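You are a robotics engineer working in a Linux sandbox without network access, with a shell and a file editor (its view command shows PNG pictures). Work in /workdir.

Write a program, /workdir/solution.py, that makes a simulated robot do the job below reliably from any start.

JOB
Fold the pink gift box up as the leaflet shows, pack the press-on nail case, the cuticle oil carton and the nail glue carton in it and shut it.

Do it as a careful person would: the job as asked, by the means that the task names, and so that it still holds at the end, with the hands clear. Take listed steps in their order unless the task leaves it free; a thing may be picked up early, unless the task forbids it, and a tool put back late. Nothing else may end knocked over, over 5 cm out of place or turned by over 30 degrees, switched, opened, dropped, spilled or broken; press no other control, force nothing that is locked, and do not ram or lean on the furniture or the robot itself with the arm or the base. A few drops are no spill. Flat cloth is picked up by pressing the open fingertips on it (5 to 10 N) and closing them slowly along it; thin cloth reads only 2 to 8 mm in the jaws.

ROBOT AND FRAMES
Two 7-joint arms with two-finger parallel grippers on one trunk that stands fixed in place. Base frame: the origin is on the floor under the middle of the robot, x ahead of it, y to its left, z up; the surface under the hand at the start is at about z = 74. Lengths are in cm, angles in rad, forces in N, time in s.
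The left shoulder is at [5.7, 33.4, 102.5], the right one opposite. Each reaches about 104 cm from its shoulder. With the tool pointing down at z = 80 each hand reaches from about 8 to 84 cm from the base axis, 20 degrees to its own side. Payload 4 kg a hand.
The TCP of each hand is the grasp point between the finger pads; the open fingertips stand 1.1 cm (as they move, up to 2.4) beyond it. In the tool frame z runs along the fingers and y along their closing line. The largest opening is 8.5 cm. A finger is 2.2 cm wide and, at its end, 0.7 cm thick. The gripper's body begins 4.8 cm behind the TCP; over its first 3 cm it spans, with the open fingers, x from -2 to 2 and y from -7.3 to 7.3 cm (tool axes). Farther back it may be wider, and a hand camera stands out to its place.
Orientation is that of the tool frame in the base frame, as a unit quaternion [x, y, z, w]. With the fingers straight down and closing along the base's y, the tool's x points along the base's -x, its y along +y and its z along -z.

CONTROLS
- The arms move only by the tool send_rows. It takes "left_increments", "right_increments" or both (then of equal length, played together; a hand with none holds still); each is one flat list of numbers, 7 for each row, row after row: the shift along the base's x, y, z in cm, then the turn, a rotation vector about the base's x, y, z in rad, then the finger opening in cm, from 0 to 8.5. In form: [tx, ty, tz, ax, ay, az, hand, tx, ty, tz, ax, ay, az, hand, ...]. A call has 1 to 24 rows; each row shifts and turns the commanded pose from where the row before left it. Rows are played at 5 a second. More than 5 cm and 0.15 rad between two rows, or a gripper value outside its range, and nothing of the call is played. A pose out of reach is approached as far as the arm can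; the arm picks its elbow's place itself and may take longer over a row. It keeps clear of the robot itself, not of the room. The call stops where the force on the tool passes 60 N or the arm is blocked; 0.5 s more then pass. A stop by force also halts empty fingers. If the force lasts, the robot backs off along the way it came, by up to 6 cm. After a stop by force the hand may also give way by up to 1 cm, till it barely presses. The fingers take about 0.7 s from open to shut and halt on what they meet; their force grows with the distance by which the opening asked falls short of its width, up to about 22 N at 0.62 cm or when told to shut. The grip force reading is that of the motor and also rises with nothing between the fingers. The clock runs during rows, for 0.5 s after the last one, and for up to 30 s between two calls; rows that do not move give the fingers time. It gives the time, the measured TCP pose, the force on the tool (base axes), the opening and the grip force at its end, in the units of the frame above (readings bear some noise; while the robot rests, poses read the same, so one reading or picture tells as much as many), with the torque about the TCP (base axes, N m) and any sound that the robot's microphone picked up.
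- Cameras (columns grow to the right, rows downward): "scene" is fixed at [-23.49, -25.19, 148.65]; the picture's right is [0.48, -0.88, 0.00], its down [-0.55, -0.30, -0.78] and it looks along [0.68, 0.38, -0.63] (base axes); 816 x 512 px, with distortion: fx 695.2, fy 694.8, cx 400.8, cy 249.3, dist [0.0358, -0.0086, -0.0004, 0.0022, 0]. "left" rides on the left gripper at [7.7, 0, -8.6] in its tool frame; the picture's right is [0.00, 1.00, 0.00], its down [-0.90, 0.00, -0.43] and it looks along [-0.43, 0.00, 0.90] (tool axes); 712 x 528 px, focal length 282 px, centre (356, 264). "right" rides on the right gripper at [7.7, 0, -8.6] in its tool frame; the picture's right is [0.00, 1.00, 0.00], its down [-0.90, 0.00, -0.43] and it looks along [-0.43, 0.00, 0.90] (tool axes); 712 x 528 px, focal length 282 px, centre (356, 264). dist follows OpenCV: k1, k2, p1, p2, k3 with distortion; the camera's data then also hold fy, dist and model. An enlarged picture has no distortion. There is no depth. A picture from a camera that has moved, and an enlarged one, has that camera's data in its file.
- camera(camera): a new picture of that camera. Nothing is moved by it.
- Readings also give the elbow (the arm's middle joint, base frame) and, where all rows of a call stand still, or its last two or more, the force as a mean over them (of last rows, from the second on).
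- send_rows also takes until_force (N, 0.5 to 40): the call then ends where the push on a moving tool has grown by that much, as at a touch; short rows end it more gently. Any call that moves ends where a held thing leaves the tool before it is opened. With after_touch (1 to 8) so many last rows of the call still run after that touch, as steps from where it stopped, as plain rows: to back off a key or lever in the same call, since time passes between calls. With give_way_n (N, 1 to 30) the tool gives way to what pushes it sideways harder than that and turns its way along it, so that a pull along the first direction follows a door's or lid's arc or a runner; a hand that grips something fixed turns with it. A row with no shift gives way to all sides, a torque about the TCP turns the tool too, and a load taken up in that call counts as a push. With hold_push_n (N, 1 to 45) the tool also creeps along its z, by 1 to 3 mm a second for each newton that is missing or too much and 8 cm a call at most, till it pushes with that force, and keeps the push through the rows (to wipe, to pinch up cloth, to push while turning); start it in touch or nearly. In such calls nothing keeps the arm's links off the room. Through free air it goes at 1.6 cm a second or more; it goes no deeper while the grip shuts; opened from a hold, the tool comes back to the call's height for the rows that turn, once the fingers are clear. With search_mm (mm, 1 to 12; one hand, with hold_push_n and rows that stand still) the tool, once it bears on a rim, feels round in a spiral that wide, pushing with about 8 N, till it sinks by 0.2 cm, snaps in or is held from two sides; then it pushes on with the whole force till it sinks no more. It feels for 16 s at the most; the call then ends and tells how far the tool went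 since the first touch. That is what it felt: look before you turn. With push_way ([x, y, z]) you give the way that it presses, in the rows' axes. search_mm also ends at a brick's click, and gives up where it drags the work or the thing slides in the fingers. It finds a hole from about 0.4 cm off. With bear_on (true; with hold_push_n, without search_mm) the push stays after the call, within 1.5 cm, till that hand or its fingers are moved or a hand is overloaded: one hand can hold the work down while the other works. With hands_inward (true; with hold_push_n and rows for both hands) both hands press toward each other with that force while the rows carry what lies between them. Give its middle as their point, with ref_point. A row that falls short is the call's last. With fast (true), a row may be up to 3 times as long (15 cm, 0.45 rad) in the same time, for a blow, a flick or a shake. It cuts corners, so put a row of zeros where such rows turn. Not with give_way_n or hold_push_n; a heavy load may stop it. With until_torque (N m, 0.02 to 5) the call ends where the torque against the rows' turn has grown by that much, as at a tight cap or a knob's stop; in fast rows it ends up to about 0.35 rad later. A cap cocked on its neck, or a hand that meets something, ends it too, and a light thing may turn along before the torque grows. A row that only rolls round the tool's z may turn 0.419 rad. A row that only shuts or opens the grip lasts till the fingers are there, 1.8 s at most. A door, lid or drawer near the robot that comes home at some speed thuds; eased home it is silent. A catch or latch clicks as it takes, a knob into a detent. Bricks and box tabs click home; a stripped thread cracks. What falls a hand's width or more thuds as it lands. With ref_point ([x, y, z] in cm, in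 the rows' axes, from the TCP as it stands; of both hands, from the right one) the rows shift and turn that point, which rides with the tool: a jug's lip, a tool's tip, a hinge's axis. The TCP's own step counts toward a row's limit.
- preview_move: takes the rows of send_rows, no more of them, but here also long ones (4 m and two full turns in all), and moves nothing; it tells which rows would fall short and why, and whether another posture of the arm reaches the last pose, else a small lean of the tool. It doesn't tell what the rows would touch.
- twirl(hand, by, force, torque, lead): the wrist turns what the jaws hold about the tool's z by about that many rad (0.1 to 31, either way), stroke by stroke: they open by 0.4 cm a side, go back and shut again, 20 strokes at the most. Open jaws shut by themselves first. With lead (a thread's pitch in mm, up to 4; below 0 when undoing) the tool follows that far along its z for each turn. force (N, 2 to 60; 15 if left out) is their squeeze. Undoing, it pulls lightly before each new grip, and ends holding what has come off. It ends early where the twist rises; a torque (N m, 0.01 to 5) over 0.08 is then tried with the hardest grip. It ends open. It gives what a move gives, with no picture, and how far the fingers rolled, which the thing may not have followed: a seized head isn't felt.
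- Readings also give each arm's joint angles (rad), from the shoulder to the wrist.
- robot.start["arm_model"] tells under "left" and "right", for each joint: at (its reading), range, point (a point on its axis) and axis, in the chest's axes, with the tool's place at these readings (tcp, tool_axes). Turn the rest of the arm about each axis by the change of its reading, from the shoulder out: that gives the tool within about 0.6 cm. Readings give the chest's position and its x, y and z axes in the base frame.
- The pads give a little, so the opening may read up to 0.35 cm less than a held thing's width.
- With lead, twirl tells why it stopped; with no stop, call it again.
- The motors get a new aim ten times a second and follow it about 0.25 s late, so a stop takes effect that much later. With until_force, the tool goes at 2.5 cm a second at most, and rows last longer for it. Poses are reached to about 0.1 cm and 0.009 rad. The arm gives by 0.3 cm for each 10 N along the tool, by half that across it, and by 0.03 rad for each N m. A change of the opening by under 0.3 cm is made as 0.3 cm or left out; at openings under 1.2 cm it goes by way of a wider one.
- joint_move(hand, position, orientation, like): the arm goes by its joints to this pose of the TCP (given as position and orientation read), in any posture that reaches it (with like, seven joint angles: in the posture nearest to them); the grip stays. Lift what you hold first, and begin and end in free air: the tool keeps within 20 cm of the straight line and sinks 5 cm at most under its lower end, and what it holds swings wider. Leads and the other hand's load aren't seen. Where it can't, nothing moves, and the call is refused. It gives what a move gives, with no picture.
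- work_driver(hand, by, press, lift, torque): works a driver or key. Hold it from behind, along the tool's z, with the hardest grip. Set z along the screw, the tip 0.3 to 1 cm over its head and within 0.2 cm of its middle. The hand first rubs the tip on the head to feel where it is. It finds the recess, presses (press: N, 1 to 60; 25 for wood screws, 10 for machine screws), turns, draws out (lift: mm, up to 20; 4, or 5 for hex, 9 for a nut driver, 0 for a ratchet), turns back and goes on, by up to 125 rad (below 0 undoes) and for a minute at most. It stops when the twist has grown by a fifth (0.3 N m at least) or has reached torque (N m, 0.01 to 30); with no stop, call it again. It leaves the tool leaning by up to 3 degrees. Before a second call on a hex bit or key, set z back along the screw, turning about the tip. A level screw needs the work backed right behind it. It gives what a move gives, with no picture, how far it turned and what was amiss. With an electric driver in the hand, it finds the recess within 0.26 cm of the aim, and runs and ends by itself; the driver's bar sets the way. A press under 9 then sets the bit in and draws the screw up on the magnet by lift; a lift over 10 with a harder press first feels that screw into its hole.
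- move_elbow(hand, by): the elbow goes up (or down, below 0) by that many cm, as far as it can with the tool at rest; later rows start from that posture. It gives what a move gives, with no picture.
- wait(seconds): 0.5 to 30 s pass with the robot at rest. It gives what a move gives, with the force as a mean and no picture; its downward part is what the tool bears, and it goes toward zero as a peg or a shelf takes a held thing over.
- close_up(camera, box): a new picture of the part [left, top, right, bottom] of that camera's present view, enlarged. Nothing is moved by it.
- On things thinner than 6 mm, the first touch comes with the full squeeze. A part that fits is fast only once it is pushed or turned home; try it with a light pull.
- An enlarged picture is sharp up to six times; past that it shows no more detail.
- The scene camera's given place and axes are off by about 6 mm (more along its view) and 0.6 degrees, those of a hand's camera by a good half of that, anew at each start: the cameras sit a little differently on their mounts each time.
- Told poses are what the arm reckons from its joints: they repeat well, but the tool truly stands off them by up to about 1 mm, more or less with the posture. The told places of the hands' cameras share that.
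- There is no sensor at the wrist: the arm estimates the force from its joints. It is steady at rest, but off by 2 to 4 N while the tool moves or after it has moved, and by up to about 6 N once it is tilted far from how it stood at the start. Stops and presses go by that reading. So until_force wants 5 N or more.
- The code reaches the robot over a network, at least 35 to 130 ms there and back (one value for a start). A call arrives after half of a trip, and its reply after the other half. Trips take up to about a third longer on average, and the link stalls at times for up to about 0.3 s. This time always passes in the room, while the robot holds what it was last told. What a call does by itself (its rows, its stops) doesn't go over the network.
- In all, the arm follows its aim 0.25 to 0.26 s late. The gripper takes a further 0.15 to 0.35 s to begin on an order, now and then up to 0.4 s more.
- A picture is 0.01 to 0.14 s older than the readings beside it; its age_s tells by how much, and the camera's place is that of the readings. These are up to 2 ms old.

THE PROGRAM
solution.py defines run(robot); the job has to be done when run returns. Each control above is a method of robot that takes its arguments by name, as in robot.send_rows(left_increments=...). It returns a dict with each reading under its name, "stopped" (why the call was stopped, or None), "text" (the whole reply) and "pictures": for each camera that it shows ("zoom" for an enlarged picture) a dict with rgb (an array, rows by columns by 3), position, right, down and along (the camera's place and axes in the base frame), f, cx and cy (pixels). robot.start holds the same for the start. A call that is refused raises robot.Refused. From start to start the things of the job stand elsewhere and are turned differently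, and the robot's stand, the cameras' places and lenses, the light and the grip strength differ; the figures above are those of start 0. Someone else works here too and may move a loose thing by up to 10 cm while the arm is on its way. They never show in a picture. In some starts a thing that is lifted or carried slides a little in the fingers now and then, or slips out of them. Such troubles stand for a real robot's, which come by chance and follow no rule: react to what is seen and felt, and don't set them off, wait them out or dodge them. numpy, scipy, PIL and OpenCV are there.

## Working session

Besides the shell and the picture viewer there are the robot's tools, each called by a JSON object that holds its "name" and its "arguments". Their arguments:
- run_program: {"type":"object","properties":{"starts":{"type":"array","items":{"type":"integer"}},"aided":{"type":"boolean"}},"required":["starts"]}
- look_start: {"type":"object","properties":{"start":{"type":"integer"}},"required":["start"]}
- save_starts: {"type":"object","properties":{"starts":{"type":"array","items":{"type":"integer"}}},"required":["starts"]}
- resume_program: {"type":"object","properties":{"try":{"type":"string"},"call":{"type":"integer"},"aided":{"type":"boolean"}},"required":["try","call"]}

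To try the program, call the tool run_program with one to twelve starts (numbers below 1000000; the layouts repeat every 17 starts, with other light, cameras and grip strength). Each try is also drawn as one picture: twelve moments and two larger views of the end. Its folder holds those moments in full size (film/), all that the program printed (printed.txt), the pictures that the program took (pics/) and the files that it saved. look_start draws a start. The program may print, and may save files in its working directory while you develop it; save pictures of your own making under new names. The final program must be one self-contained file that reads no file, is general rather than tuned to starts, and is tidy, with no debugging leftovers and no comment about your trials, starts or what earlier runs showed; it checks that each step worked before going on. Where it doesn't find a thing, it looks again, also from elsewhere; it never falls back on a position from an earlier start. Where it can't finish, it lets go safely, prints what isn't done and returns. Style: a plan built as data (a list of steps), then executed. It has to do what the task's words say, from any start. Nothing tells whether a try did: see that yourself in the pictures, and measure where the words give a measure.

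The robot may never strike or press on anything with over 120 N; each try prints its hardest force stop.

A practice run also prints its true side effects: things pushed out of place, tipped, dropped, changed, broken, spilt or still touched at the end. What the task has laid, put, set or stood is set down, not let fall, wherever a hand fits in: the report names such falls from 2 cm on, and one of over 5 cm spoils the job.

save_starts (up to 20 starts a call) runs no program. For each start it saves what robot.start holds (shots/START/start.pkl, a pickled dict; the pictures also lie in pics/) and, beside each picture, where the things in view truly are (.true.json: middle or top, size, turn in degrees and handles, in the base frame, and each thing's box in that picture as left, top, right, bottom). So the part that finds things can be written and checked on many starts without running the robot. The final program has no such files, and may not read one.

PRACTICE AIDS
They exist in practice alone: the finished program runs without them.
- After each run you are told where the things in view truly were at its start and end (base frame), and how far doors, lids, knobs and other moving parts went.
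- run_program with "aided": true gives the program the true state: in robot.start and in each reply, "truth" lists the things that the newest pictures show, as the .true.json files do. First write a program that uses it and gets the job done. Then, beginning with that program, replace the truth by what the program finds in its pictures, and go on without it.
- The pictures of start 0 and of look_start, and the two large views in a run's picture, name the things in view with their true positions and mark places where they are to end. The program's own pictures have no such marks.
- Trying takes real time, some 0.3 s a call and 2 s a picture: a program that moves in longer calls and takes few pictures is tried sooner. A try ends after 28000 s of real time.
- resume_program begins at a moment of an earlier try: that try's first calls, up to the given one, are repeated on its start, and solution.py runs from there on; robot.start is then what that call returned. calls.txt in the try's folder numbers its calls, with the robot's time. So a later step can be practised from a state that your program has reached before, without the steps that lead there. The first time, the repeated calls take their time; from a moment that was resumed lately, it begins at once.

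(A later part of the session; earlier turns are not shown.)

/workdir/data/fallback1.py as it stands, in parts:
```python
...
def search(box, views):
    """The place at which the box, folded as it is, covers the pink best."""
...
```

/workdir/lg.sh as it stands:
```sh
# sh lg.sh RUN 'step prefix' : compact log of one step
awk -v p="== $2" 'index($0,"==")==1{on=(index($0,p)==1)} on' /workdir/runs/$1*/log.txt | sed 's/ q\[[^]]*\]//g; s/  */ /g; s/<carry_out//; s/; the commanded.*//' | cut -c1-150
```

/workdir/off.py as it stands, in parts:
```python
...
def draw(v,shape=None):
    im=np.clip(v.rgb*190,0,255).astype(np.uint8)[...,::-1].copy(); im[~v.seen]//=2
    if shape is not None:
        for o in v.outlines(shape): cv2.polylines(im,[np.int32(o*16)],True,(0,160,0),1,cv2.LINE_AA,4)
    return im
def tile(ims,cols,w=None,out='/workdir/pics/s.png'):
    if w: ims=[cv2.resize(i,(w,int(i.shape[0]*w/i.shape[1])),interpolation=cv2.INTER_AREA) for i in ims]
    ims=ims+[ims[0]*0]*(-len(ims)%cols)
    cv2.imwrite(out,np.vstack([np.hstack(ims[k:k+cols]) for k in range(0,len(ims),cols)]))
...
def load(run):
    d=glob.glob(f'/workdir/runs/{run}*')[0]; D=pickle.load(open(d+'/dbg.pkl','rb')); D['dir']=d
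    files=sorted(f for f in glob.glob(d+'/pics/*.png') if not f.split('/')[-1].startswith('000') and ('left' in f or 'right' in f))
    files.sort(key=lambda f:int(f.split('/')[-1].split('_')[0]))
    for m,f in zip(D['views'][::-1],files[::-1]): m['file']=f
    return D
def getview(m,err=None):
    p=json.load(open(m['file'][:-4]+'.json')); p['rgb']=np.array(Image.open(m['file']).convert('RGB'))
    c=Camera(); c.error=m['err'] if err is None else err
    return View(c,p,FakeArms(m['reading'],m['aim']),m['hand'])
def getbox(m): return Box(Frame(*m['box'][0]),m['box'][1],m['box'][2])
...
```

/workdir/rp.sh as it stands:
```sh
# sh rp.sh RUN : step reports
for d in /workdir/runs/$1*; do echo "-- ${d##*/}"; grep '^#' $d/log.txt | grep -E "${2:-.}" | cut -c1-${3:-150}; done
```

{"name": "run_program", "arguments": {"starts": [10219,20454,30621,40890,51023,61326,71425,81626,91831]}}

```text
start 10219: the program ran to its end; ended at 1115 s after 503 calls; force stops 3, the hardest at 71 N; side effects: none; picture: runs/074_start10219/film.png
truly, at the start (base frame, cm): pink gift box middle [41.5, 17.7, 74.1], turned -85.0 degrees; press-on nail case middle [29.7, -11.3, 75.6], turned 25.0 degrees; pink gift box inside top [41.6, 17.7, 74.3], turned -85.0 degrees; cuticle oil carton middle [36.9, -7.9, 75.8], turned -65.0 degrees; nail glue carton middle [43.1, -4.9, 75.6], turned -65.0 degrees; pink gift box back wall middle [49.8, 18.5, 74.1], turned to -0.0 degrees (shut 90.0, open 0.0); order board middle [36.2, -8.2, 74.4], turned -65.0 degrees; pink gift box front wall middle [33.2, 16.9, 74.1], turned to -0.0 degrees (shut 90.0, open 0.0); pink gift box left side middle [40.5, 28.0, 74.1], turned to 0.0 degrees (shut 90.0, open 0.0); pink gift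 box wall top middle [30.7, 16.7, 74.1], turned to -0.0 degrees (shut 90.0, open 0.0); pink gift box right side middle [42.4, 7.4, 74.1], turned to 0.0 degrees (shut 90.0, open 0.0); pink gift box left back ear middle [48.7, 28.7, 74.1], turned to 0.0 degrees (shut 90.0, open 0.0); pink gift box left front ear middle [32.0, 27.2, 74.1], turned to -0.0 degrees (shut 90.0, open 0.0); pink gift box right back ear middle [50.6, 8.2, 74.1], turned to 0.0 degrees (shut 90.0, open 0.0); pink gift box inner wall middle [28.3, 16.5, 74.1], turned to -0.0 degrees (shut 90.0, open 0.0); pink gift box right front ear middle [33.9, 6.7, 74.1], turned to -0.0 degrees (shut 90.0, open 0.0)
truly, at the end (base frame, cm): pink gift box middle [39.5, 15.6, 74.1], turned -74.0 degrees; press-on nail case middle [37.7, 19.5, 75.1], turned 106.0 degrees; pink gift box inside top [39.7, 15.6, 74.3], turned -74.0 degrees; cuticle oil carton middle [39.8, 15.0, 75.3], turned 15.0 degrees; nail glue carton middle [40.5, 10.6, 75.1], turned 16.0 degrees; pink gift box lid flap middle [43.7, 16.8, 89.7], turned to 21.7 degrees (shut 90.0, open 0.0); pink gift box left lid wing middle [42.7, 24.4, 82.7], turned to 93.5 degrees (shut 90.0, open 0.0); pink gift box right lid wing middle [47.0, 9.8, 82.7], turned to 92.2 degrees (shut 90.0, open 0.0); pink gift box lid middle [46.4, 17.6, 83.0], turned to 55.3 degrees (shut 90.0, open 0.0); pink gift box right side middle [41.8, 7.8, 76.3], turned to 90.5 degrees (shut 90.0, open 0.0); pink gift box left side middle [37.3, 23.4, 76.3], turned to 91.8 degrees (shut 90.0, open 0.0); pink gift box left back ear middle [43.7, 22.7, 76.2], turned to 88.2 degrees (shut 90.0, open 0.0); pink gift box wall top middle [33.9, 14.0, 78.5], turned to 88.7 degrees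 (shut 90.0, open 0.0); pink gift box right back ear middle [46.8, 11.8, 76.3], turned to 87.2 degrees (shut 90.0, open 0.0); pink gift box inner wall middle [34.3, 14.1, 76.3], turned to 90.4 degrees (shut 90.0, open 0.0); order board middle [36.2, -8.2, 74.4], turned -65.0 degrees
truly, parts that move: pink gift box back wall turns from 90 (shut) to 0 (open) degrees: -0 at the start, -0.2 to 90.6 on the way, 43.7 at the end; pink gift box front wall turns from 90 (shut) to 0 (open) degrees: -0 at the start, -0 to 90.7 on the way, 89.3 at the end; pink gift box left side turns from 90 (shut) to 0 (open) degrees: 0 at the start, 0 to 160.1 on the way, 91.8 at the end; pink gift box wall top turns from 90 (shut) to 0 (open) degrees: -0 at the start, -0 to 93.8 on the way, 88.7 at the end; pink gift box right side turns from 90 (shut) to 0 (open) degrees: 0 at the start, 0 to 157.6 on the way, 90.5 at the end; pink gift box left back ear turns from 90 (shut) to 0 (open) degrees: 0 at the start, -76.5 to 148.3 on the way, 88.2 at the end; pink gift box left front ear turns from 90 (shut) to 0 (open) degrees: -0 at the start, -76.5 to 145.2 on the way, 89.6 at the end; pink gift box right back ear turns from 90 (shut) to 0 (open) degrees: 0 at the start, -68.3 to 147.5 on the way, 87.2 at the end
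packing the nail glue carton: the nail glue carton is not between the fingers
packing the nail glue carton: not done yet
shutting the lid: not done yet
shutting the lid: stopped in row 23 (left hand): the force on the tool passed its limit at 60 N (the readings are from after the stop); the commanded pose is now the measured one
shutting the lid: not done yet
shutting the lid: stopped in row 23 (left hand): the force on the tool passed its limit at 63 N (the readings are from after the stop); the commanded pose is now the measured one
shutting the lid: not done yet
shutting the lid: not done yet
shutting the lid: stopped in row 24 (left hand): the force on the tool passed its limit at 71 N (the readings are from after the stop); the commanded pose is now the measured one
shutting the lid: not done yet
Giving up: shutting the lid did not work.
Not done: shutting the lid
calls 503 t 1115 real 689

start 20454: the program ran to its end; ended at 819 s after 364 calls; force stops 0; side effects: none; picture: runs/074_start20454/film.png
truly, at the start (base frame, cm): pink gift box middle [42.5, 17.4, 74.1], turned -95.0 degrees; press-on nail case middle [48.3, -4.4, 75.6], turned -107.0 degrees; pink gift box inside top [42.7, 17.4, 74.3], turned -95.0 degrees; cuticle oil carton middle [46.0, -12.1, 75.8], turned 163.0 degrees; nail glue carton middle [44.0, -18.6, 75.6], turned 163.0 degrees; order board middle [46.2, -11.3, 74.4], turned 163.0 degrees; pink gift box left side middle [43.5, 27.7, 74.1], turned to 0.0 degrees (shut 90.0, open 0.0); pink gift box left back ear middle [51.7, 26.9, 74.1], turned to 0.0 degrees (shut 90.0, open 0.0); pink gift box back wall middle [50.8, 16.6, 74.1], turned to -0.0 degrees (shut 90.0, open 0.0); pink gift box left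 front ear middle [35.0, 28.5, 74.1], turned to -0.0 degrees (shut 90.0, open 0.0); pink gift box right back ear middle [49.7, 6.4, 74.1], turned to 0.0 degrees (shut 90.0, open 0.0); pink gift box left lid wing middle [59.7, 25.1, 74.1], turned to 0.0 degrees (shut 90.0, open 0.0); pink gift box right side middle [41.5, 7.1, 74.1], turned to 0.0 degrees (shut 90.0, open 0.0); pink gift box front wall middle [34.2, 18.2, 74.1], turned to -0.0 degrees (shut 90.0, open 0.0); pink gift box lid middle [58.6, 15.9, 74.1], turned to -0.0 degrees (shut 90.0, open 0.0); pink gift box wall top middle [31.7, 18.4, 74.1], turned to -0.0 degrees (shut 90.0, open 0.0)
truly, at the end (base frame, cm): pink gift box middle [44.1, 17.2, 74.1], turned -84.0 degrees; press-on nail case middle [46.2, -6.6, 75.6], turned -107.0 degrees; pink gift box inside top [44.2, 17.2, 74.3], turned -84.0 degrees; cuticle oil carton middle [46.0, -12.1, 75.8], turned 163.0 degrees; nail glue carton middle [44.0, -18.6, 75.6], turned 163.0 degrees; pink gift box left lid wing middle [55.9, 26.0, 82.2], turned to 93.9 degrees (shut 90.0, open 0.0); pink gift box right lid wing middle [57.5, 10.9, 82.2], turned to 92.2 degrees (shut 90.0, open 0.0); pink gift box lid flap middle [61.4, 19.0, 86.3], turned to 58.0 degrees (shut 90.0, open 0.0); pink gift box right side middle [44.9, 9.1, 76.3], turned to 89.9 degrees (shut 90.0, open 0.0); pink gift box lid middle [57.5, 18.6, 80.9], turned to -0.0 degrees (shut 90.0, open 0.0); pink gift box left back ear middle [49.4, 23.4, 76.3], turned to 86.8 degrees (shut 90.0, open 0.0); pink gift box right back ear middle [50.6, 12.1, 76.3], turned to 85.8 degrees (shut 90.0, open 0.0); pink gift box left side middle [43.3, 25.3, 76.3], turned to 90.8 degrees (shut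 90.0, open 0.0); pink gift box wall top middle [38.3, 16.6, 78.4], turned to 91.2 degrees (shut 90.0, open 0.0); pink gift box back wall middle [51.8, 18.0, 75.6], turned to 42.3 degrees (shut 90.0, open 0.0); pink gift box inner wall middle [38.6, 16.6, 76.3], turned to 87.8 degrees (shut 90.0, open 0.0)
truly, parts that move: pink gift box left side turns from 90 (shut) to 0 (open) degrees: 0 at the start, 0 to 159.7 on the way, 90.8 at the end; pink gift box left back ear turns from 90 (shut) to 0 (open) degrees: 0 at the start, -75.1 to 147.8 on the way, 86.8 at the end; pink gift box back wall turns from 90 (shut) to 0 (open) degrees: -0 at the start, -0.3 to 90.6 on the way, 42.3 at the end; pink gift box left front ear turns from 90 (shut) to 0 (open) degrees: -0 at the start, -75.1 to 146.1 on the way, 89.6 at the end; pink gift box right back ear turns from 90 (shut) to 0 (open) degrees: 0 at the start, -70.9 to 148.1 on the way, 85.8 at the end; pink gift box left lid wing turns from 90 (shut) to 0 (open) degrees: 0 at the start, 0 to 163.6 on the way, 93.9 at the end; pink gift box right side turns from 90 (shut) to 0 (open) degrees: 0 at the start, 0 to 158.4 on the way, 89.9 at the end; pink gift box front wall turns from 90 (shut) to 0 (open) degrees: -0 at the start, -0.2 to 90.7 on the way, 89.3 at the end
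packing the press-on nail case: the fingers do not get round the press-on nail case
packing the press-on nail case: not done yet
packing the press-on nail case: the press-on nail case has moved
packing the press-on nail case: not done yet
packing the press-on nail case: the press-on nail case has moved
packing the press-on nail case: not done yet
packing the press-on nail case: the press-on nail case has moved
packing the press-on nail case: not done yet
packing the press-on nail case: the press-on nail case has moved
packing the press-on nail case: not done yet
Giving up: packing the press-on nail case did not work.
Not done: packing the press-on nail case, packing the cuticle oil carton, packing the nail glue carton, shutting the lid
calls 364 t 819 real 500

start 30621: the program ran to its end; ended at 915 s after 423 calls; force stops 0; side effects: none; picture: runs/074_start30621/film.png
truly, at the start (base frame, cm): pink gift box middle [48.6, 17.8, 74.1], turned -75.0 degrees; press-on nail case middle [42.1, -5.2, 75.6], turned -97.0 degrees; pink gift box inside top [48.8, 17.8, 74.3], turned -75.0 degrees; cuticle oil carton middle [41.1, -13.1, 75.8], turned 173.0 degrees; nail glue carton middle [40.3, -19.9, 75.6], turned 173.0 degrees; order board middle [41.2, -12.3, 74.4], turned 173.0 degrees; pink gift box front wall middle [40.6, 15.7, 74.1], turned to -0.0 degrees (shut 90.0, open 0.0); pink gift box wall top middle [38.2, 15.1, 74.1], turned to -0.0 degrees (shut 90.0, open 0.0); pink gift box inner wall middle [35.8, 14.5, 74.1], turned to -0.0 degrees (shut 90.0, open 0.0); pink gift box right front ear middle [42.9, 5.7, 74.1], turned to -0.0 degrees (shut 90.0, open 0.0); pink gift box left front ear middle [37.8, 25.6, 74.1],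 turned to -0.0 degrees (shut 90.0, open 0.0); pink gift box right side middle [51.2, 7.8, 74.1], turned to 0.0 degrees (shut 90.0, open 0.0); pink gift box left side middle [46.0, 27.8, 74.1], turned to 0.0 degrees (shut 90.0, open 0.0); pink gift box back wall middle [56.7, 19.9, 74.1], turned to -0.0 degrees (shut 90.0, open 0.0); pink gift box right back ear middle [59.2, 9.9, 74.1], turned to 0.0 degrees (shut 90.0, open 0.0); pink gift box left back ear middle [54.0, 29.8, 74.1], turned to 0.0 degrees (shut 90.0, open 0.0)
truly, at the end (base frame, cm): pink gift box middle [44.5, 16.1, 74.1], turned -85.0 degrees; pink gift box inside top [44.6, 16.1, 74.3], turned -85.0 degrees; pink gift box right lid wing middle [45.7, 8.5, 76.5], turned to 92.4 degrees (shut 90.0, open 0.0); pink gift box right side middle [45.2, 8.0, 76.3], turned to 89.9 degrees (shut 90.0, open 0.0); pink gift box left lid wing middle [44.3, 23.7, 76.5], turned to 93.2 degrees (shut 90.0, open 0.0); pink gift box left side middle [43.7, 24.2, 76.3], turned to 90.0 degrees (shut 90.0, open 0.0); pink gift box lid middle [45.2, 16.1, 78.1], turned to 95.9 degrees (shut 90.0, open 0.0); pink gift box wall top middle [38.6, 15.6, 78.4], turned to 91.0 degrees (shut 90.0, open 0.0); pink gift box back wall middle [50.7, 16.6, 76.3], turned to 87.3 degrees (shut 90.0, open 0.0); pink gift box inner wall middle [39.0, 15.6, 76.3], turned to 89.6 degrees (shut 90.0, open 0.0); pink gift box front wall middle [38.3, 15.5, 76.3], turned to 89.4 degrees (shut 90.0, open 0.0); pink gift box lid flap middle [39.4, 15.6, 76.1], turned to 81.7 degrees (shut 90.0, open 0.0); order board middle [41.2, -12.3, 74.4], turned 173.0 degrees; gift box leaflet middle [72.5, 54.9, 87.3], turned -107.0 degrees
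truly, parts that move: pink gift box front wall turns from 90 (shut) to 0 (open) degrees: -0 at the start, -0 to 90.7 on the way, 89.4 at the end; pink gift box wall top turns from 90 (shut) to 0 (open) degrees: -0 at the start, -0 to 93.8 on the way, 91 at the end; pink gift box inner wall turns from 90 (shut) to 0 (open) degrees: -0 at the start, -0 to 130.1 on the way, 89.6 at the end; pink gift box right front ear turns from 90 (shut) to 0 (open) degrees: -0 at the start, -69.4 to 147.9 on the way, 89.5 at the end; pink gift box left front ear turns from 90 (shut) to 0 (open) degrees: -0 at the start, -72.8 to 145.5 on the way, 89.5 at the end; pink gift box right side turns from 90 (shut) to 0 (open) degrees: 0 at the start, 0 to 158 on the way, 89.9 at the end; pink gift box left side turns from 90 (shut) to 0 (open) degrees: 0 at the start, 0 to 159 on the way, 90 at the end; pink gift box back wall turns from 90 (shut) to 0 (open) degrees: -0 at the start, -0.2 to 90.7 on the way, 87.3 at the end
folding the left wing: not done yet
The box is folded, packed and shut.
calls 423 t 915 real 578

start 40890: the program ran to its end; ended at 908 s after 411 calls; force stops 0; side effects: none; picture: runs/074_start40890/film.png
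truly, at the start (base frame, cm): pink gift box middle [39.1, 18.8, 74.1], turned -98.0 degrees; press-on nail case middle [51.3, -16.7, 75.6], turned -176.0 degrees; pink gift box inside top [39.3, 18.7, 74.3], turned -98.0 degrees; cuticle oil carton middle [43.3, -17.3, 75.8], turned 94.0 degrees; nail glue carton middle [36.5, -17.7, 75.6], turned 94.0 degrees; pink gift box lid middle [55.0, 16.4, 74.1], turned to -0.0 degrees (shut 90.0, open 0.0); pink gift box back wall middle [47.3, 17.5, 74.1], turned to -0.0 degrees (shut 90.0, open 0.0); pink gift box left lid wing middle [56.7, 25.5, 74.1], turned to 0.0 degrees (shut 90.0, open 0.0); pink gift box left back ear middle [48.8, 27.7, 74.1], turned to 0.0 degrees (shut 90.0, open 0.0); pink gift box right lid wing middle [54.0, 7.2, 74.1], turned to 0.0 degrees (shut 90.0, open 0.0); pink gift box lid flap middle [62.3, 15.3, 74.1], turned to 0.0 degrees (shut 90.0, open 0.0); pink gift box right back ear middle [45.8, 7.4, 74.1], turned to 0.0 degrees (shut 90.0, open 0.0); pink gift box left side middle [40.6, 29.0, 74.1], turned to 0.0 degrees (shut 90.0, open 0.0); pink gift box right side middle [37.6, 8.5, 74.1], turned to 0.0 degrees (shut 90.0, open 0.0); order board middle [44.1, -17.2, 74.4], turned 94.0 degrees; pink gift box front wall middle [30.9, 20.0, 74.1], turned to -0.0 degrees (shut 90.0, open 0.0)
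truly, at the end (base frame, cm): pink gift box middle [44.7, 13.4, 74.1], turned -85.0 degrees; pink gift box inside top [44.8, 13.5, 74.3], turned -85.0 degrees; pink gift box right lid wing middle [45.8, 5.9, 76.5], turned to 92.1 degrees (shut 90.0, open 0.0); pink gift box right side middle [45.3, 5.3, 76.3], turned to 89.8 degrees (shut 90.0, open 0.0); pink gift box left lid wing middle [44.5, 21.1, 76.5], turned to 93.7 degrees (shut 90.0, open 0.0); pink gift box left side middle [44.0, 21.5, 76.3], turned to 90.8 degrees (shut 90.0, open 0.0); pink gift box lid middle [45.4, 13.5, 78.1], turned to 96.0 degrees (shut 90.0, open 0.0); pink gift box wall top middle [38.8, 12.9, 78.5], turned to 90.3 degrees (shut 90.0, open 0.0); pink gift box back wall middle [50.9, 14.0, 76.3], turned to 87.3 degrees (shut 90.0, open 0.0); pink gift box inner wall middle [39.2, 13.0, 76.3], turned to 88.8 degrees (shut 90.0, open 0.0); pink gift box lid flap middle [39.7, 13.0, 76.1], turned to 83.3 degrees (shut 90.0, open 0.0); pink gift box front wall middle [38.5, 12.9, 76.3], turned to 89.3 degrees (shut 90.0, open 0.0); order board middle [44.1, -17.2, 74.4], turned 94.0 degrees; gift box leaflet middle [70.3, 52.6, 87.3], turned -93.0 degrees
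truly, parts that move: pink gift box lid turns from 90 (shut) to 0 (open) degrees: -0 at the start, -0.2 to 96.2 on the way, 96 at the end; pink gift box back wall turns from 90 (shut) to 0 (open) degrees: -0 at the start, -0.3 to 90.6 on the way, 87.3 at the end; pink gift box left lid wing turns from 90 (shut) to 0 (open) degrees: 0 at the start, 0 to 164.4 on the way, 93.7 at the end; pink gift box left back ear turns from 90 (shut) to 0 (open) degrees: 0 at the start, -75.7 to 149.5 on the way, 89.4 at the end; pink gift box right lid wing turns from 90 (shut) to 0 (open) degrees: 0 at the start, 0 to 161.9 on the way, 92.1 at the end; pink gift box lid flap turns from 90 (shut) to 0 (open) degrees: 0 at the start, 0 to 103.3 on the way, 83.3 at the end; pink gift box right back ear turns from 90 (shut) to 0 (open) degrees: 0 at the start, -71.8 to 148.5 on the way, 89.4 at the end; pink gift box left side turns from 90 (shut) to 0 (open) degrees: 0 at the start, 0 to 159.9 on the way, 90.8 at the end
The box is folded, packed and shut.
calls 411 t 908 real 551

start 51023: the program ran to its end; ended at 921 s after 424 calls; force stops 0; side effects: none; picture: runs/074_start51023/film.png
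truly, at the start (base frame, cm): pink gift box middle [41.2, 15.9, 74.1], turned -95.0 degrees; press-on nail case middle [39.8, -12.2, 75.6], turned -122.0 degrees; pink gift box inside top [41.4, 15.9, 74.3], turned -95.0 degrees; cuticle oil carton middle [35.6, -19.0, 75.8], turned 148.0 degrees; nail glue carton middle [32.0, -24.8, 75.6], turned 148.0 degrees; pink gift box left back ear middle [50.3, 25.4, 74.1], turned to 0.0 degrees (shut 90.0, open 0.0); pink gift box back wall middle [49.5, 15.2, 74.1], turned to -0.0 degrees (shut 90.0, open 0.0); pink gift box left lid wing middle [58.3, 23.8, 74.1], turned to 0.0 degrees (shut 90.0, open 0.0); pink gift box lid middle [57.3, 14.5, 74.1], turned to -0.0 degrees (shut 90.0, open 0.0); pink gift box left side middle [42.1, 26.1, 74.1], turned to 0.0 degrees (shut 90.0, open 0.0); pink gift box right back ear middle [48.6, 4.9, 74.1], turned to 0.0 degrees (shut 90.0, open 0.0); pink gift box lid flap middle [64.6, 13.9, 74.1], turned to 0.0 degrees (shut 90.0, open 0.0); pink gift box right lid wing middle [56.8, 5.3, 74.1], turned to 0.0 degrees (shut 90.0, open 0.0); pink gift box front wall middle [32.9, 16.6, 74.1], turned to -0.0 degrees (shut 90.0, open 0.0); pink gift box left front ear middle [33.5, 26.8, 74.1], turned to -0.0 degrees (shut 90.0, open 0.0); pink gift box right side middle [40.3, 5.6, 74.1], turned to 0.0 degrees (shut 90.0, open 0.0)
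truly, at the end (base frame, cm): pink gift box middle [43.8, 9.2, 74.1], turned -85.0 degrees; pink gift box inside top [43.9, 9.3, 74.3], turned -85.0 degrees; pink gift box right lid wing middle [44.9, 1.7, 76.5], turned to 91.8 degrees (shut 90.0, open 0.0); pink gift box right side middle [44.4, 1.1, 76.3], turned to 89.8 degrees (shut 90.0, open 0.0); pink gift box left lid wing middle [43.6, 16.9, 76.5], turned to 91.5 degrees (shut 90.0, open 0.0); pink gift box left side middle [43.1, 17.4, 76.3], turned to 89.9 degrees (shut 90.0, open 0.0); pink gift box lid middle [44.5, 9.3, 78.1], turned to 96.1 degrees (shut 90.0, open 0.0); pink gift box wall top middle [37.9, 8.7, 78.4], turned to 92.3 degrees (shut 90.0, open 0.0); pink gift box back wall middle [50.0, 9.8, 76.3], turned to 87.3 degrees (shut 90.0, open 0.0); pink gift box inner wall middle [38.2, 8.8, 76.3], turned to 88.3 degrees (shut 90.0, open 0.0); pink gift box front wall middle [37.6, 8.7, 76.3], turned to 89.4 degrees (shut 90.0, open 0.0); pink gift box lid flap middle [38.7, 8.8, 76.1], turned to 81.6 degrees (shut 90.0, open 0.0); order board middle [36.0, -18.4, 74.4], turned 148.0 degrees; gift box leaflet middle [69.1, 48.2, 87.3], turned -96.0 degrees
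truly, parts that move: pink gift box left back ear turns from 90 (shut) to 0 (open) degrees: 0 at the start, -73.8 to 148.2 on the way, 89.3 at the end; pink gift box back wall turns from 90 (shut) to 0 (open) degrees: -0 at the start, -0.1 to 90.6 on the way, 87.3 at the end; pink gift box left lid wing turns from 90 (shut) to 0 (open) degrees: 0 at the start, 0 to 160.9 on the way, 91.5 at the end; pink gift box lid turns from 90 (shut) to 0 (open) degrees: -0 at the start, -0.2 to 96.2 on the way, 96.1 at the end; pink gift box left side turns from 90 (shut) to 0 (open) degrees: 0 at the start, 0 to 159.3 on the way, 89.9 at the end; pink gift box right back ear turns from 90 (shut) to 0 (open) degrees: 0 at the start, -72.6 to 146.8 on the way, 89.3 at the end; pink gift box lid flap turns from 90 (shut) to 0 (open) degrees: 0 at the start, 0 to 99.7 on the way, 81.6 at the end; pink gift box right lid wing turns from 90 (shut) to 0 (open) degrees: 0 at the start, 0 to 161.8 on the way, 91.8 at the end
packing the press-on nail case: the press-on nail case has slipped from the fingers
packing the press-on nail case: not done yet
The box is folded, packed and shut.
calls 424 t 921 real 585

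start 61326: the program ran to its end; ended at 861 s after 386 calls; force stops 0; side effects: none; picture: runs/074_start61326/film.png
truly, at the start (base frame, cm): pink gift box middle [39.7, 1.9, 74.2], turned 45.0 degrees; press-on nail case middle [42.9, -33.1, 75.7], turned 117.0 degrees; pink gift box inside top [39.6, 2.1, 74.3], turned 45.0 degrees; cuticle oil carton middle [39.3, -26.0, 75.8], turned 27.0 degrees; nail glue carton middle [36.2, -20.0, 75.7], turned 27.0 degrees; pink gift box left side middle [32.4, -5.4, 74.2], turned to -0.2 degrees (shut 90.0, open 0.0); pink gift box front wall middle [45.6, -3.9, 74.2], turned to -0.0 degrees (shut 90.0, open 0.0); pink gift box left front ear middle [38.5, -11.4, 74.2], turned to -0.2 degrees (shut 90.0, open 0.0); pink gift box wall top middle [47.4, -5.7, 74.2], turned to -0.0 degrees (shut 90.0, open 0.0); pink gift box back wall middle [33.8, 7.8, 74.2], turned to -0.0 degrees (shut 90.0, open 0.0); pink gift box left back ear middle [26.6, 0.5, 74.2], turned to 0.0 degrees (shut 90.0, open 0.0); pink gift box inner wall middle [49.1, -7.4, 74.2], turned to -0.0 degrees (shut 90.0, open 0.0); pink gift box right side middle [47.0, 9.3, 74.2], turned to 0.0 degrees (shut 90.0, open 0.0); pink gift box right front ear middle [53.0, 3.2, 74.2], turned to -0.0 degrees (shut 90.0, open 0.0); pink gift box right back ear middle [41.1, 15.1, 74.2], turned to 0.0 degrees (shut 90.0, open 0.0); pink gift box lid middle [28.3, 13.3, 74.2], turned to 0.0 degrees (shut 90.0, open 0.0)
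truly, at the end (base frame, cm): pink gift box middle [42.0, 4.1, 74.1], turned -84.0 degrees; press-on nail case middle [41.3, -30.5, 75.6], turned 113.0 degrees; pink gift box inside top [42.2, 4.1, 74.3], turned -84.0 degrees; nail glue carton middle [36.0, -20.0, 75.6], turned 28.0 degrees; pink gift box left lid wing middle [53.8, 12.8, 82.2], turned to 94.4 degrees (shut 90.0, open 0.0); pink gift box right lid wing middle [55.3, -2.3, 82.2], turned to 92.9 degrees (shut 90.0, open 0.0); pink gift box lid flap middle [59.3, 5.8, 86.4], turned to 55.8 degrees (shut 90.0, open 0.0); pink gift box right side middle [42.8, -4.1, 76.3], turned to 89.6 degrees (shut 90.0, open 0.0); pink gift box lid middle [55.4, 5.4, 80.9], turned to -0.0 degrees (shut 90.0, open 0.0); pink gift box left back ear middle [47.4, 10.4, 76.3], turned to 85.7 degrees (shut 90.0, open 0.0); pink gift box right back ear middle [48.5, -1.0, 76.3], turned to 85.6 degrees (shut 90.0, open 0.0); pink gift box left side middle [41.2, 12.2, 76.3], turned to 89.7 degrees (shut 90.0, open 0.0); pink gift box wall top middle [36.2, 3.5, 78.4], turned to 92.1 degrees (shut 90.0, open 0.0); pink gift box back wall middle [49.7, 4.8, 75.6], turned to 42.6 degrees (shut 90.0, open 0.0); pink gift box inner wall middle [36.5, 3.5, 76.3], turned to 86.9 degrees (shut 90.0, open 0.0); pink gift box front wall middle [35.8, 3.5, 76.3], turned to 89.3 degrees (shut 90.0, open 0.0)
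truly, parts that move: pink gift box left side turns from 90 (shut) to 0 (open) degrees: -0.2 at the start, -0.2 to 158.9 on the way, 89.7 at the end; pink gift box front wall turns from 90 (shut) to 0 (open) degrees: -0 at the start, -0 to 90.8 on the way, 89.3 at the end; pink gift box left front ear turns from 90 (shut) to 0 (open) degrees: -0.2 at the start, -72.7 to 148.9 on the way, 89.5 at the end; pink gift box wall top turns from 90 (shut) to 0 (open) degrees: -0 at the start, -0 to 97.8 on the way, 92.1 at the end; pink gift box back wall turns from 90 (shut) to 0 (open) degrees: -0 at the start, -0.1 to 90.7 on the way, 42.6 at the end; pink gift box left back ear turns from 90 (shut) to 0 (open) degrees: 0 at the start, -72.6 to 147.3 on the way, 85.7 at the end; pink gift box inner wall turns from 90 (shut) to 0 (open) degrees: -0 at the start, -0 to 110 on the way, 86.9 at the end; pink gift box right side turns from 90 (shut) to 0 (open) degrees: 0 at the start, 0 to 159.2 on the way, 89.6 at the end
packing the press-on nail case: the fingers do not get round the press-on nail case
packing the press-on nail case: not done yet
packing the press-on nail case: the fingers do not get round the press-on nail case
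packing the press-on nail case: not done yet
packing the press-on nail case: the fingers do not get round the press-on nail case
packing the press-on nail case: not done yet
packing the press-on nail case: the fingers do not get round the press-on nail case
packing the press-on nail case: not done yet
packing the press-on nail case: the fingers do not get round the press-on nail case
packing the press-on nail case: not done yet
Giving up: packing the press-on nail case did not work.
Not done: packing the press-on nail case, packing the cuticle oil carton, packing the nail glue carton, shutting the lid
calls 386 t 861 real 494

start 71425: the program ran to its end; ended at 1245 s after 585 calls; force stops 0; side effects: none; picture: runs/074_start71425/film.png
truly, at the start (base frame, cm): pink gift box middle [52.8, 23.2, 74.1], turned -105.0 degrees; press-on nail case middle [45.3, -18.6, 75.6], turned 117.0 degrees; pink gift box inside top [53.0, 23.1, 74.3], turned -105.0 degrees; cuticle oil carton middle [41.7, -11.4, 75.8], turned 27.0 degrees; nail glue carton middle [38.7, -5.3, 75.6], turned 27.0 degrees; order board middle [42.1, -12.1, 74.4], turned 27.0 degrees; pink gift box front wall middle [44.8, 25.3, 74.1], turned to -0.0 degrees (shut 90.0, open 0.0); pink gift box wall top middle [42.4, 26.0, 74.1], turned to -0.0 degrees (shut 90.0, open 0.0); pink gift box left front ear middle [47.3, 35.3, 74.1], turned to -0.0 degrees (shut 90.0, open 0.0); pink gift box inner wall middle [40.0, 26.6, 74.1], turned to -0.0 degrees (shut 90.0, open 0.0); pink gift box left side middle [55.5, 33.1, 74.1], turned to 0.0 degrees (shut 90.0, open 0.0); pink gift box right back ear middle [58.1, 11.1, 74.1], turned to 0.0 degrees (shut 90.0, open 0.0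); pink gift box right front ear middle [41.9, 15.4, 74.1], turned to -0.0 degrees (shut 90.0, open 0.0); pink gift box right side middle [50.1, 13.2, 74.1], turned to 0.0 degrees (shut 90.0, open 0.0); pink gift box right lid wing middle [66.2, 9.9, 74.1], turned to 0.0 degrees (shut 90.0, open 0.0); pink gift box left back ear middle [63.5, 30.9, 74.1], turned to 0.0 degrees (shut 90.0, open 0.0)
truly, at the end (base frame, cm): pink gift box middle [46.4, 16.4, 74.1], turned -79.0 degrees; pink gift box inside top [46.5, 16.4, 74.3], turned -79.0 degrees; pink gift box right side middle [48.0, 8.4, 76.3], turned to 89.8 degrees (shut 90.0, open 0.0); pink gift box right lid wing middle [48.4, 9.0, 76.5], turned to 91.9 degrees (shut 90.0, open 0.0); pink gift box left lid wing middle [45.4, 24.0, 76.5], turned to 91.9 degrees (shut 90.0, open 0.0); pink gift box left side middle [44.8, 24.4, 76.3], turned to 89.8 degrees (shut 90.0, open 0.0); pink gift box wall top middle [40.6, 15.2, 78.4], turned to 92.4 degrees (shut 90.0, open 0.0); pink gift box lid middle [47.1, 16.5, 78.1], turned to 96.0 degrees (shut 90.0, open 0.0); pink gift box inner wall middle [41.0, 15.3, 76.3], turned to 87.5 degrees (shut 90.0, open 0.0); pink gift box front wall middle [40.3, 15.1, 76.3], turned to 89.4 degrees (shut 90.0, open 0.0); pink gift box lid flap middle [41.4, 15.4, 76.1], turned to 82.5 degrees (shut 90.0, open 0.0); pink gift box back wall middle [52.5, 17.6, 76.3], turned to 87.3 degrees (shut 90.0, open 0.0); order board middle [42.1, -12.1, 74.4], turned 27.0 degrees; gift box leaflet middle [70.6, 58.8, 87.3], turned -84.0 degrees
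truly, parts that move: pink gift box front wall turns from 90 (shut) to 0 (open) degrees: -0 at the start, -0.2 to 90.8 on the way, 89.4 at the end; pink gift box wall top turns from 90 (shut) to 0 (open) degrees: -0 at the start, -0.8 to 98.8 on the way, 92.4 at the end; pink gift box left front ear turns from 90 (shut) to 0 (open) degrees: -0 at the start, -71.8 to 147.6 on the way, 89.5 at the end; pink gift box inner wall turns from 90 (shut) to 0 (open) degrees: -0 at the start, -0.7 to 110.1 on the way, 87.5 at the end; pink gift box left side turns from 90 (shut) to 0 (open) degrees: 0 at the start, 0 to 158.7 on the way, 89.8 at the end; pink gift box right back ear turns from 90 (shut) to 0 (open) degrees: 0 at the start, -28.2 to 147.2 on the way, 89.4 at the end; pink gift box right front ear turns from 90 (shut) to 0 (open) degrees: -0 at the start, -28.3 to 146.5 on the way, 89.5 at the end; pink gift box right side turns from 90 (shut) to 0 (open) degrees: 0 at the start, 0 to 146.8 on the way, 89.8 at the end
raising the right side: not done yet
raising the right side: not done yet
raising the front wall: not done yet
folding the left wing: not done yet
folding the flap: not done yet
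shutting the lid: not done yet
shutting the lid: the box has moved
shutting the lid: not done yet
The box is folded, packed and shut.
calls 585 t 1245 real 764

start 81626: the program ran to its end; ended at 912 s after 411 calls; force stops 0; side effects: none; picture: runs/074_start81626/film.png
truly, at the start (base frame, cm): pink gift box middle [43.8, 7.9, 74.1], turned -103.0 degrees; press-on nail case middle [36.0, -16.7, 75.6], turned -17.0 degrees; pink gift box inside top [43.9, 7.9, 74.3], turned -103.0 degrees; cuticle oil carton middle [43.7, -19.1, 75.8], turned -107.0 degrees; nail glue carton middle [50.2, -21.0, 75.6], turned -107.0 degrees; pink gift box left back ear middle [54.1, 16.2, 74.1], turned to 0.0 degrees (shut 90.0, open 0.0); pink gift box back wall middle [51.9, 6.1, 74.1], turned to -0.0 degrees (shut 90.0, open 0.0); pink gift box left side middle [46.0, 18.0, 74.1], turned to 0.0 degrees (shut 90.0, open 0.0); pink gift box left lid wing middle [61.8, 13.4, 74.1], turned to 0.0 degrees (shut 90.0, open 0.0); pink gift box lid middle [59.5, 4.4, 74.1], turned to -0.0 degrees (shut 90.0, open 0.0); pink gift box left front ear middle [37.7, 19.9, 74.1], turned to -0.0 degrees (shut 90.0, open 0.0); pink gift box right back ear middle [49.6, -3.9, 74.1], turned to 0.0 degrees (shut 90.0, open 0.0); pink gift box lid flap middle [66.7, 2.8, 74.1], turned to 0.0 degrees (shut 90.0, open 0.0); pink gift box front wall middle [35.6, 9.8, 74.1], turned to -0.0 degrees (shut 90.0, open 0.0); pink gift box right lid wing middle [57.7, -4.7, 74.1], turned to 0.0 degrees (shut 90.0, open 0.0); order board middle [42.9, -18.8, 74.4], turned -107.0 degrees
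truly, at the end (base frame, cm): pink gift box middle [43.9, 8.6, 74.1], turned -84.0 degrees; pink gift box inside top [44.1, 8.6, 74.3], turned -84.0 degrees; pink gift box right lid wing middle [45.3, 1.1, 76.5], turned to 91.2 degrees (shut 90.0, open 0.0); pink gift box right side middle [44.8, 0.5, 76.3], turned to 89.8 degrees (shut 90.0, open 0.0); pink gift box left lid wing middle [43.7, 16.3, 76.5], turned to 92.9 degrees (shut 90.0, open 0.0); pink gift box left side middle [43.1, 16.7, 76.3], turned to 90.3 degrees (shut 90.0, open 0.0); pink gift box wall top middle [38.1, 8.0, 78.5], turned to 90.4 degrees (shut 90.0, open 0.0); pink gift box lid middle [44.6, 8.7, 78.1], turned to 96.0 degrees (shut 90.0, open 0.0); pink gift box back wall middle [50.2, 9.3, 76.3], turned to 87.3 degrees (shut 90.0, open 0.0); pink gift box inner wall middle [38.5, 8.0, 76.3], turned to 88.8 degrees (shut 90.0, open 0.0); pink gift box front wall middle [37.8, 8.0, 76.3], turned to 89.3 degrees (shut 90.0, open 0.0); pink gift box lid flap middle [39.0, 8.1, 76.1], turned to 83.3 degrees (shut 90.0, open 0.0); order board middle [42.9, -18.8, 74.4], turned -107.0 degrees; gift box leaflet middle [65.6, 49.6, 87.3], turned -91.0 degrees
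truly, parts that move: pink gift box left back ear turns from 90 (shut) to 0 (open) degrees: 0 at the start, -75.1 to 147.6 on the way, 89.4 at the end; pink gift box back wall turns from 90 (shut) to 0 (open) degrees: -0 at the start, -0.2 to 90.6 on the way, 87.3 at the end; pink gift box left side turns from 90 (shut) to 0 (open) degrees: 0 at the start, 0 to 159.7 on the way, 90.3 at the end; pink gift box left lid wing turns from 90 (shut) to 0 (open) degrees: 0 at the start, 0 to 163.6 on the way, 92.9 at the end; pink gift box lid turns from 90 (shut) to 0 (open) degrees: -0 at the start, -0.2 to 96.2 on the way, 96 at the end; pink gift box left front ear turns from 90 (shut) to 0 (open) degrees: -0 at the start, -75.2 to 146.3 on the way, 89.6 at the end; pink gift box right back ear turns from 90 (shut) to 0 (open) degrees: 0 at the start, -72.5 to 147.9 on the way, 89.4 at the end; pink gift box lid flap turns from 90 (shut) to 0 (open) degrees: 0 at the start, 0 to 101.5 on the way, 83.3 at the end
The box is folded, packed and shut.
calls 411 t 912 real 526

start 91831: the program ran to its end; ended at 1032 s after 452 calls; force stops 0; side effects: none; picture: runs/074_start91831/film.png
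truly, at the start (base frame, cm): pink gift box middle [43.3, 17.3, 74.1], turned -96.0 degrees; press-on nail case middle [44.7, -20.9, 75.6], turned 171.0 degrees; pink gift box inside top [43.4, 17.3, 74.3], turned -96.0 degrees; cuticle oil carton middle [36.8, -19.6, 75.8], turned 81.0 degrees; nail glue carton middle [30.1, -18.6, 75.6], turned 81.0 degrees; pink gift box back wall middle [51.5, 16.4, 74.1], turned to -0.0 degrees (shut 90.0, open 0.0); pink gift box right back ear middle [50.4, 6.2, 74.1], turned to 0.0 degrees (shut 90.0, open 0.0); pink gift box lid middle [59.3, 15.6, 74.1], turned to -0.0 degrees (shut 90.0, open 0.0); pink gift box right lid wing middle [58.6, 6.3, 74.1], turned to 0.0 degrees (shut 90.0, open 0.0); pink gift box right side middle [42.2, 7.0, 74.1], turned to 0.0 degrees (shut 90.0, open 0.0); pink gift box lid flap middle [66.6, 14.8, 74.1], turned to 0.0 degrees (shut 90.0, open 0.0); pink gift box left back ear middle [52.6, 26.7, 74.1], turned to 0.0 degrees (shut 90.0, open 0.0); pink gift box left lid wing middle [60.5, 24.8, 74.1], turned to 0.0 degrees (shut 90.0, open 0.0); order board middle [37.6, -19.7, 74.4], turned 81.0 degrees; pink gift box left side middle [44.4, 27.6, 74.1], turned to 0.0 degrees (shut 90.0, open 0.0); pink gift box front wall middle [35.0, 18.2, 74.1], turned to -0.0 degrees (shut 90.0, open 0.0)
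truly, at the end (base frame, cm): pink gift box middle [48.8, 15.4, 74.1], turned -77.0 degrees; pink gift box inside top [49.0, 15.5, 74.3], turned -77.0 degrees; pink gift box left lid wing middle [47.5, 23.0, 76.5], turned to 92.0 degrees (shut 90.0, open 0.0); pink gift box right side middle [50.7, 7.5, 76.3], turned to 90.5 degrees (shut 90.0, open 0.0); pink gift box right lid wing middle [51.1, 8.1, 76.5], turned to 92.3 degrees (shut 90.0, open 0.0); pink gift box left side middle [46.9, 23.3, 76.3], turned to 90.4 degrees (shut 90.0, open 0.0); pink gift box wall top middle [43.1, 14.1, 78.5], turned to 90.6 degrees (shut 90.0, open 0.0); pink gift box lid middle [49.5, 15.6, 78.1], turned to 96.0 degrees (shut 90.0, open 0.0); pink gift box inner wall middle [43.5, 14.2, 76.3], turned to 89.1 degrees (shut 90.0, open 0.0); pink gift box front wall middle [42.8, 14.0, 76.3], turned to 89.3 degrees (shut 90.0, open 0.0); pink gift box lid flap middle [43.9, 14.3, 76.1], turned to 82.7 degrees (shut 90.0, open 0.0); pink gift box back wall middle [54.9, 16.9, 76.3], turned to 87.3 degrees (shut 90.0, open 0.0); order board middle [37.6, -19.7, 74.4], turned 81.0 degrees; gift box leaflet middle [69.6, 53.5, 87.3], turned -89.0 degrees
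truly, parts that move: pink gift box back wall turns from 90 (shut) to 0 (open) degrees: -0 at the start, -0.3 to 90.6 on the way, 87.3 at the end; pink gift box right back ear turns from 90 (shut) to 0 (open) degrees: 0 at the start, -71 to 147.8 on the way, 89.4 at the end; pink gift box lid turns from 90 (shut) to 0 (open) degrees: -0 at the start, -0.2 to 96.2 on the way, 96 at the end; pink gift box right lid wing turns from 90 (shut) to 0 (open) degrees: 0 at the start, 0 to 162.2 on the way, 92.3 at the end; pink gift box right side turns from 90 (shut) to 0 (open) degrees: 0 at the start, 0 to 158.4 on the way, 90.5 at the end; pink gift box lid flap turns from 90 (shut) to 0 (open) degrees: 0 at the start, 0 to 102.3 on the way, 82.7 at the end; pink gift box left back ear turns from 90 (shut) to 0 (open) degrees: 0 at the start, -73.7 to 149.4 on the way, 89.3 at the end; pink gift box left lid wing turns from 90 (shut) to 0 (open) degrees: 0 at the start, 0 to 161.4 on the way, 92 at the end
folding the right wing: the box is not under the hand
folding the right wing: not done yet
folding the right wing: the box is not under the hand
folding the right wing: not done yet
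shutting the lid: not done yet
The box is folded, packed and shut.
calls 452 t 1032 real 637
```

```bash
cd /workdir && for r in 10219 71425 91831; do sh rp.sh 074_start$r 'wing|flap|setting|shut' 170; sh lg.sh 074_start$r 'shutting' | grep -E "shut_lid" | head -17 | cut -c1-110; done
```

```text
-- 074_start10219
#255 folding the left wing: Lw~94 @44,16,-85 g((2.3), 245) F(33, 246)
#279 folding the flap: flap~55 @45,16,-84 g((2.2), 269) F(32, 270)
#304 folding the right wing: Rw~94 @45,16,-84 g((2.3), 294) F(32, 285)
#315 setting the tray down: @45,16,-83 g(9, 0) F(4, 309)
#503 shutting the lid: bw~51 lid~58 flap~17 @39,16,-74 g((2.2), 409) F(43, 468)
393 come<hold<shut_lid r[ 1.02 -6.42 11.24] F[ 1. -0. 1.] w0.0/32.4 gap13.2 
394 hold<shut_lid r[ 0.97 -6.35 9.24] F[0. 0. 1.] w0.0/32.2 gap13.3 
395 feel<hold<shut_lid r[ 0.97 -6.42 4.4 ] F[ 2. -0. 1.] w0.0/29.6 gap9.0 stopped in row 15 (right hand): the 
398 swing<come<shut_lid l[-13.46 7.08 21.95] F[-0. 1. 0.] w0.0/31.8 gap9.0 
399 come<shut_lid l[-1.06 20.6 17.63] F[-1. 1. -2.] w0.0/32.5 gap9.0 
400 shut_lid l[-1. 20.67 8.62] F[-1. 2. 0.] w0.0/31.8 gap9.0 
401 shut_lid l[-1.02 5.26 9.1 ] F[-2. 3. 3.] w0.0/32.4 gap5.8 
402 shut_lid l[-1. 6.35 5.79] F[-3. 4. 7.] w0.0/29.7 gap8.7 
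403 shut_lid l[-0.96 5.9 5.31] F[-3. 4. 9.] w0.0/30.1 gap8.3 
404 shift<bear<shut_lid l[-0.93 5.87 4.76] F[-2. -1. 17.] w0.0/30.2 gap8.4 
405 shut_lid r[ 0.96 -8.55 7.82] F[ 0. -2. 1.] w0.0/32.4 gap8.3 
406 shut_lid r[ 1.06 -6.05 4.61] F[ 1. -2. 5.] w0.0/29.5 gap5.4 
407 shut_lid l[-0.98 6.04 4.96] F[-6. 6. 32.] w0.0/30.1 gap3.0 
408 shut_lid r[ 5.07 -4.45 7.06] F[-1. 0. 1.] w0.0/32.4 gap3.3 
409 shut_lid r[ 5.11 -4.22 4.87] F[ 7. -3. 20.] w0.0/32.1 gap2.2 
410 shift<bear<shut_lid r[ 5.1 -4.21 4.86] F[ 7. -3. 20.] w0.0/32.1 gap2.2 
411 shut_lid l[-1.04 8.03 9.89] F[ 0. -1. 1.] w0.0/32.1 gap2.8 
-- 074_start71425
#352 folding the left wing: Lw~93 @44,16,-85 g((1.9), 318) F(32, 333)
#400 folding the flap: flap~59 @44,16,-84 g((1.9), 390) F(32, 381)
#425 folding the right wing: Rw~94 @45,16,-83 g((2.1), 415) F(33, 406)
#436 setting the tray down: bw~42 @44,16,-83 g(9, 0) F(5, 430)
#585 shutting the lid: bw~86 lid~94 @46,17,-79 g((1.7), 569) F(33, 515)
501 come<hold<shut_lid r[ 1.02 -6.42 11.22] F[3. 2. 1.] w0.0/36.1 gap13.1 
502 hold<shut_lid r[ 0.97 -6.37 9.22] F[2. 1. 2.] w0.0/36.1 gap13.2 
503 feel<hold<shut_lid r[ 1.07 -6.45 4.37] F[1. 2. 2.] w0.0/35.2 gap9.0 stopped in row 15 (right hand): the fo
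506 swing<come<shut_lid l[-13.35 7.1 21.94] F[-0. 0. 0.] w0.0/36.3 gap9.0 
507 come<shut_lid l[-0.96 20.74 17.46] F[ 0. -1. 1.] w0.0/36.5 gap9.0 
508 shut_lid l[-0.94 20.79 8.5 ] F[-0. -0. 2.] w0.0/36.0 gap9.0 
509 shut_lid l[-0.97 5.16 9.12] F[2. 2. 3.] w0.0/36.6 gap5.7 
510 shut_lid l[-0.82 6.14 5.84] F[-0. 2. 7.] w0.0/34.6 gap8.4 
511 shut_lid l[-0.82 5.73 5.23] F[1. 1. 7.] w0.0/35.5 gap8.0 
512 shift<bear<shut_lid l[-0.8 5.66 4.93] F[-1. -0. 18.] w0.0/35.0 gap8.0 
513 shut_lid r[ 1.01 -8.49 8. ] F[ 3. 3. -0.] w0.0/35.7 gap8.1 
514 shut_lid r[ 1.03 -6.17 4.6 ] F[3. 2. 2.] w0.0/34.5 gap5.3 
515 shut_lid l[-0.84 6.13 4.92] F[ 1. 4. 32.] w0.0/35.3 gap2.9 
516 shut_lid r[ 4.85 -5.2 7.25] F[-0. -9. 2.] w0.0/35.0 gap2.8 
517 shut_lid r[ 5.1 -5.08 4.59] F[ 5. -10. 15.] w0.0/34.7 gap1.9 
518 shift<bear<shut_lid r[ 5.08 -5.05 4.58] F[ 6. -11. 19.] w0.0/34.9 gap1.9 
519 shut_lid l[-1.05 8.02 9.78] F[ 1. -1. 0.] w0.0/35.7 gap2.8 
-- 074_start91831
#240 folding the left wing: Lw~93 @47,15,-85 g((2.1), 231) F(31, 231)
#264 folding the flap: flap~57 @47,15,-84 g((2.2), 254) F(32, 245)
#309 folding the right wing: Rw~94 @47,15,-84 g((2.3), 300) F(33, 290)
#320 setting the tray down: @47,15,-81 g(9, 0) F(4, 314)
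#452 shutting the lid: bw~86 lid~91 flap~88 @49,16,-76 g((1.9), 403) F(31, 401)
387 come<hold<shut_lid r[ 0.98 -6.39 11.28] F[1. 1. 3.] w0.0/29.7 gap13.3 
388 hold<shut_lid r[ 1.04 -6.44 9.26] F[1. 1. 3.] w0.0/29.6 gap13.5 
389 feel<hold<shut_lid r[ 0.99 -6.39 4.34] F[ 1. -2. 2.] w0.0/26.9 gap9.0 stopped in row 15 (right hand): the 
392 swing<come<shut_lid l[-13.18 7.51 21.87] F[-1. 1. 0.] w0.0/26.9 gap9.0 
393 come<shut_lid l[-0.97 20.52 17.52] F[-2. 1. 1.] w0.0/26.8 gap9.0 
394 shut_lid l[-1.02 20.67 8.64] F[-0. 1. 1.] w0.0/27.1 gap9.0 
395 shut_lid l[-0.98 5.08 9.05] F[-1. 3. 3.] w0.0/26.6 gap5.6 
396 shut_lid l[-0.94 6.3 5.78] F[-1. 4. 6.] w0.0/26.9 gap8.6 
397 shut_lid l[-0.91 5.79 5.3 ] F[-2. 3. 8.] w0.0/26.7 gap8.1 
398 shift<bear<shut_lid l[-0.86 5.77 4.84] F[-4. 1. 17.] w0.0/26.8 gap8.2 
399 shut_lid r[ 0.98 -8.45 7.98] F[ 1. -2. 0.] w0.0/30.3 gap8.2 
400 shut_lid r[ 0.97 -6.18 4.59] F[ 0. -1. 4.] w0.0/26.6 gap5.4 
401 shut_lid l[-0.88 6.21 4.87] F[-2. 7. 30.] w0.0/26.6 gap2.9 
402 shut_lid r[ 4.76 -5.19 7.35] F[ -2. -11. 3.] w0.0/27.0 gap2.9 
403 shut_lid r[ 5.01 -5.06 4.58] F[ 5. -13. 14.] w0.0/27.0 gap1.9 
404 shift<bear<shut_lid r[ 5. -5.02 4.56] F[ 6. -15. 20.] w0.0/26.4 gap1.9 
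405 shut_lid l[-0.99 7.99 9.71] F[1. 1. 0.] w0.0/27.0 gap2.7 
```

```bash
cd /workdir && cat > vw.py <<'E'
from off import *
# python vw.py cols width run:step-regex:by-regex:slice ...
cols,w=int(sys.argv[1]),int(sys.argv[2]); ims=[]
for a in sys.argv[3:]:
    run,step,by,sl=a.split(':',3); D=load(run)
    V=[m for m in D['views'] if re.search(step,m['step']) and re.search(by,m['by'])]
    for m in eval('V['+sl+']'):
        v=getview(m); im=draw(v,getbox(m) if os.environ.get('BOX') else None)
        if os.environ.get('CROP'): x0,y0,x1,y1=map(int,os.environ['CROP'].split(',')); im=im[y0:y1,x0:x1].copy()
        cv2.putText(im,f"{run[-6:]} {m['n']} {m['by']}",(5,18),0,0.55,(0,0,255),1); ims.append(im)
tile(ims,cols,w)
E
CROP=156,0,556,330 python vw.py 4 390 074_start10219:shutting:recognise:0:4 074_start71425:shutting:recognise:0:4 074_start91831:shutting:recognise:0:4
```

```text
(no output)
```

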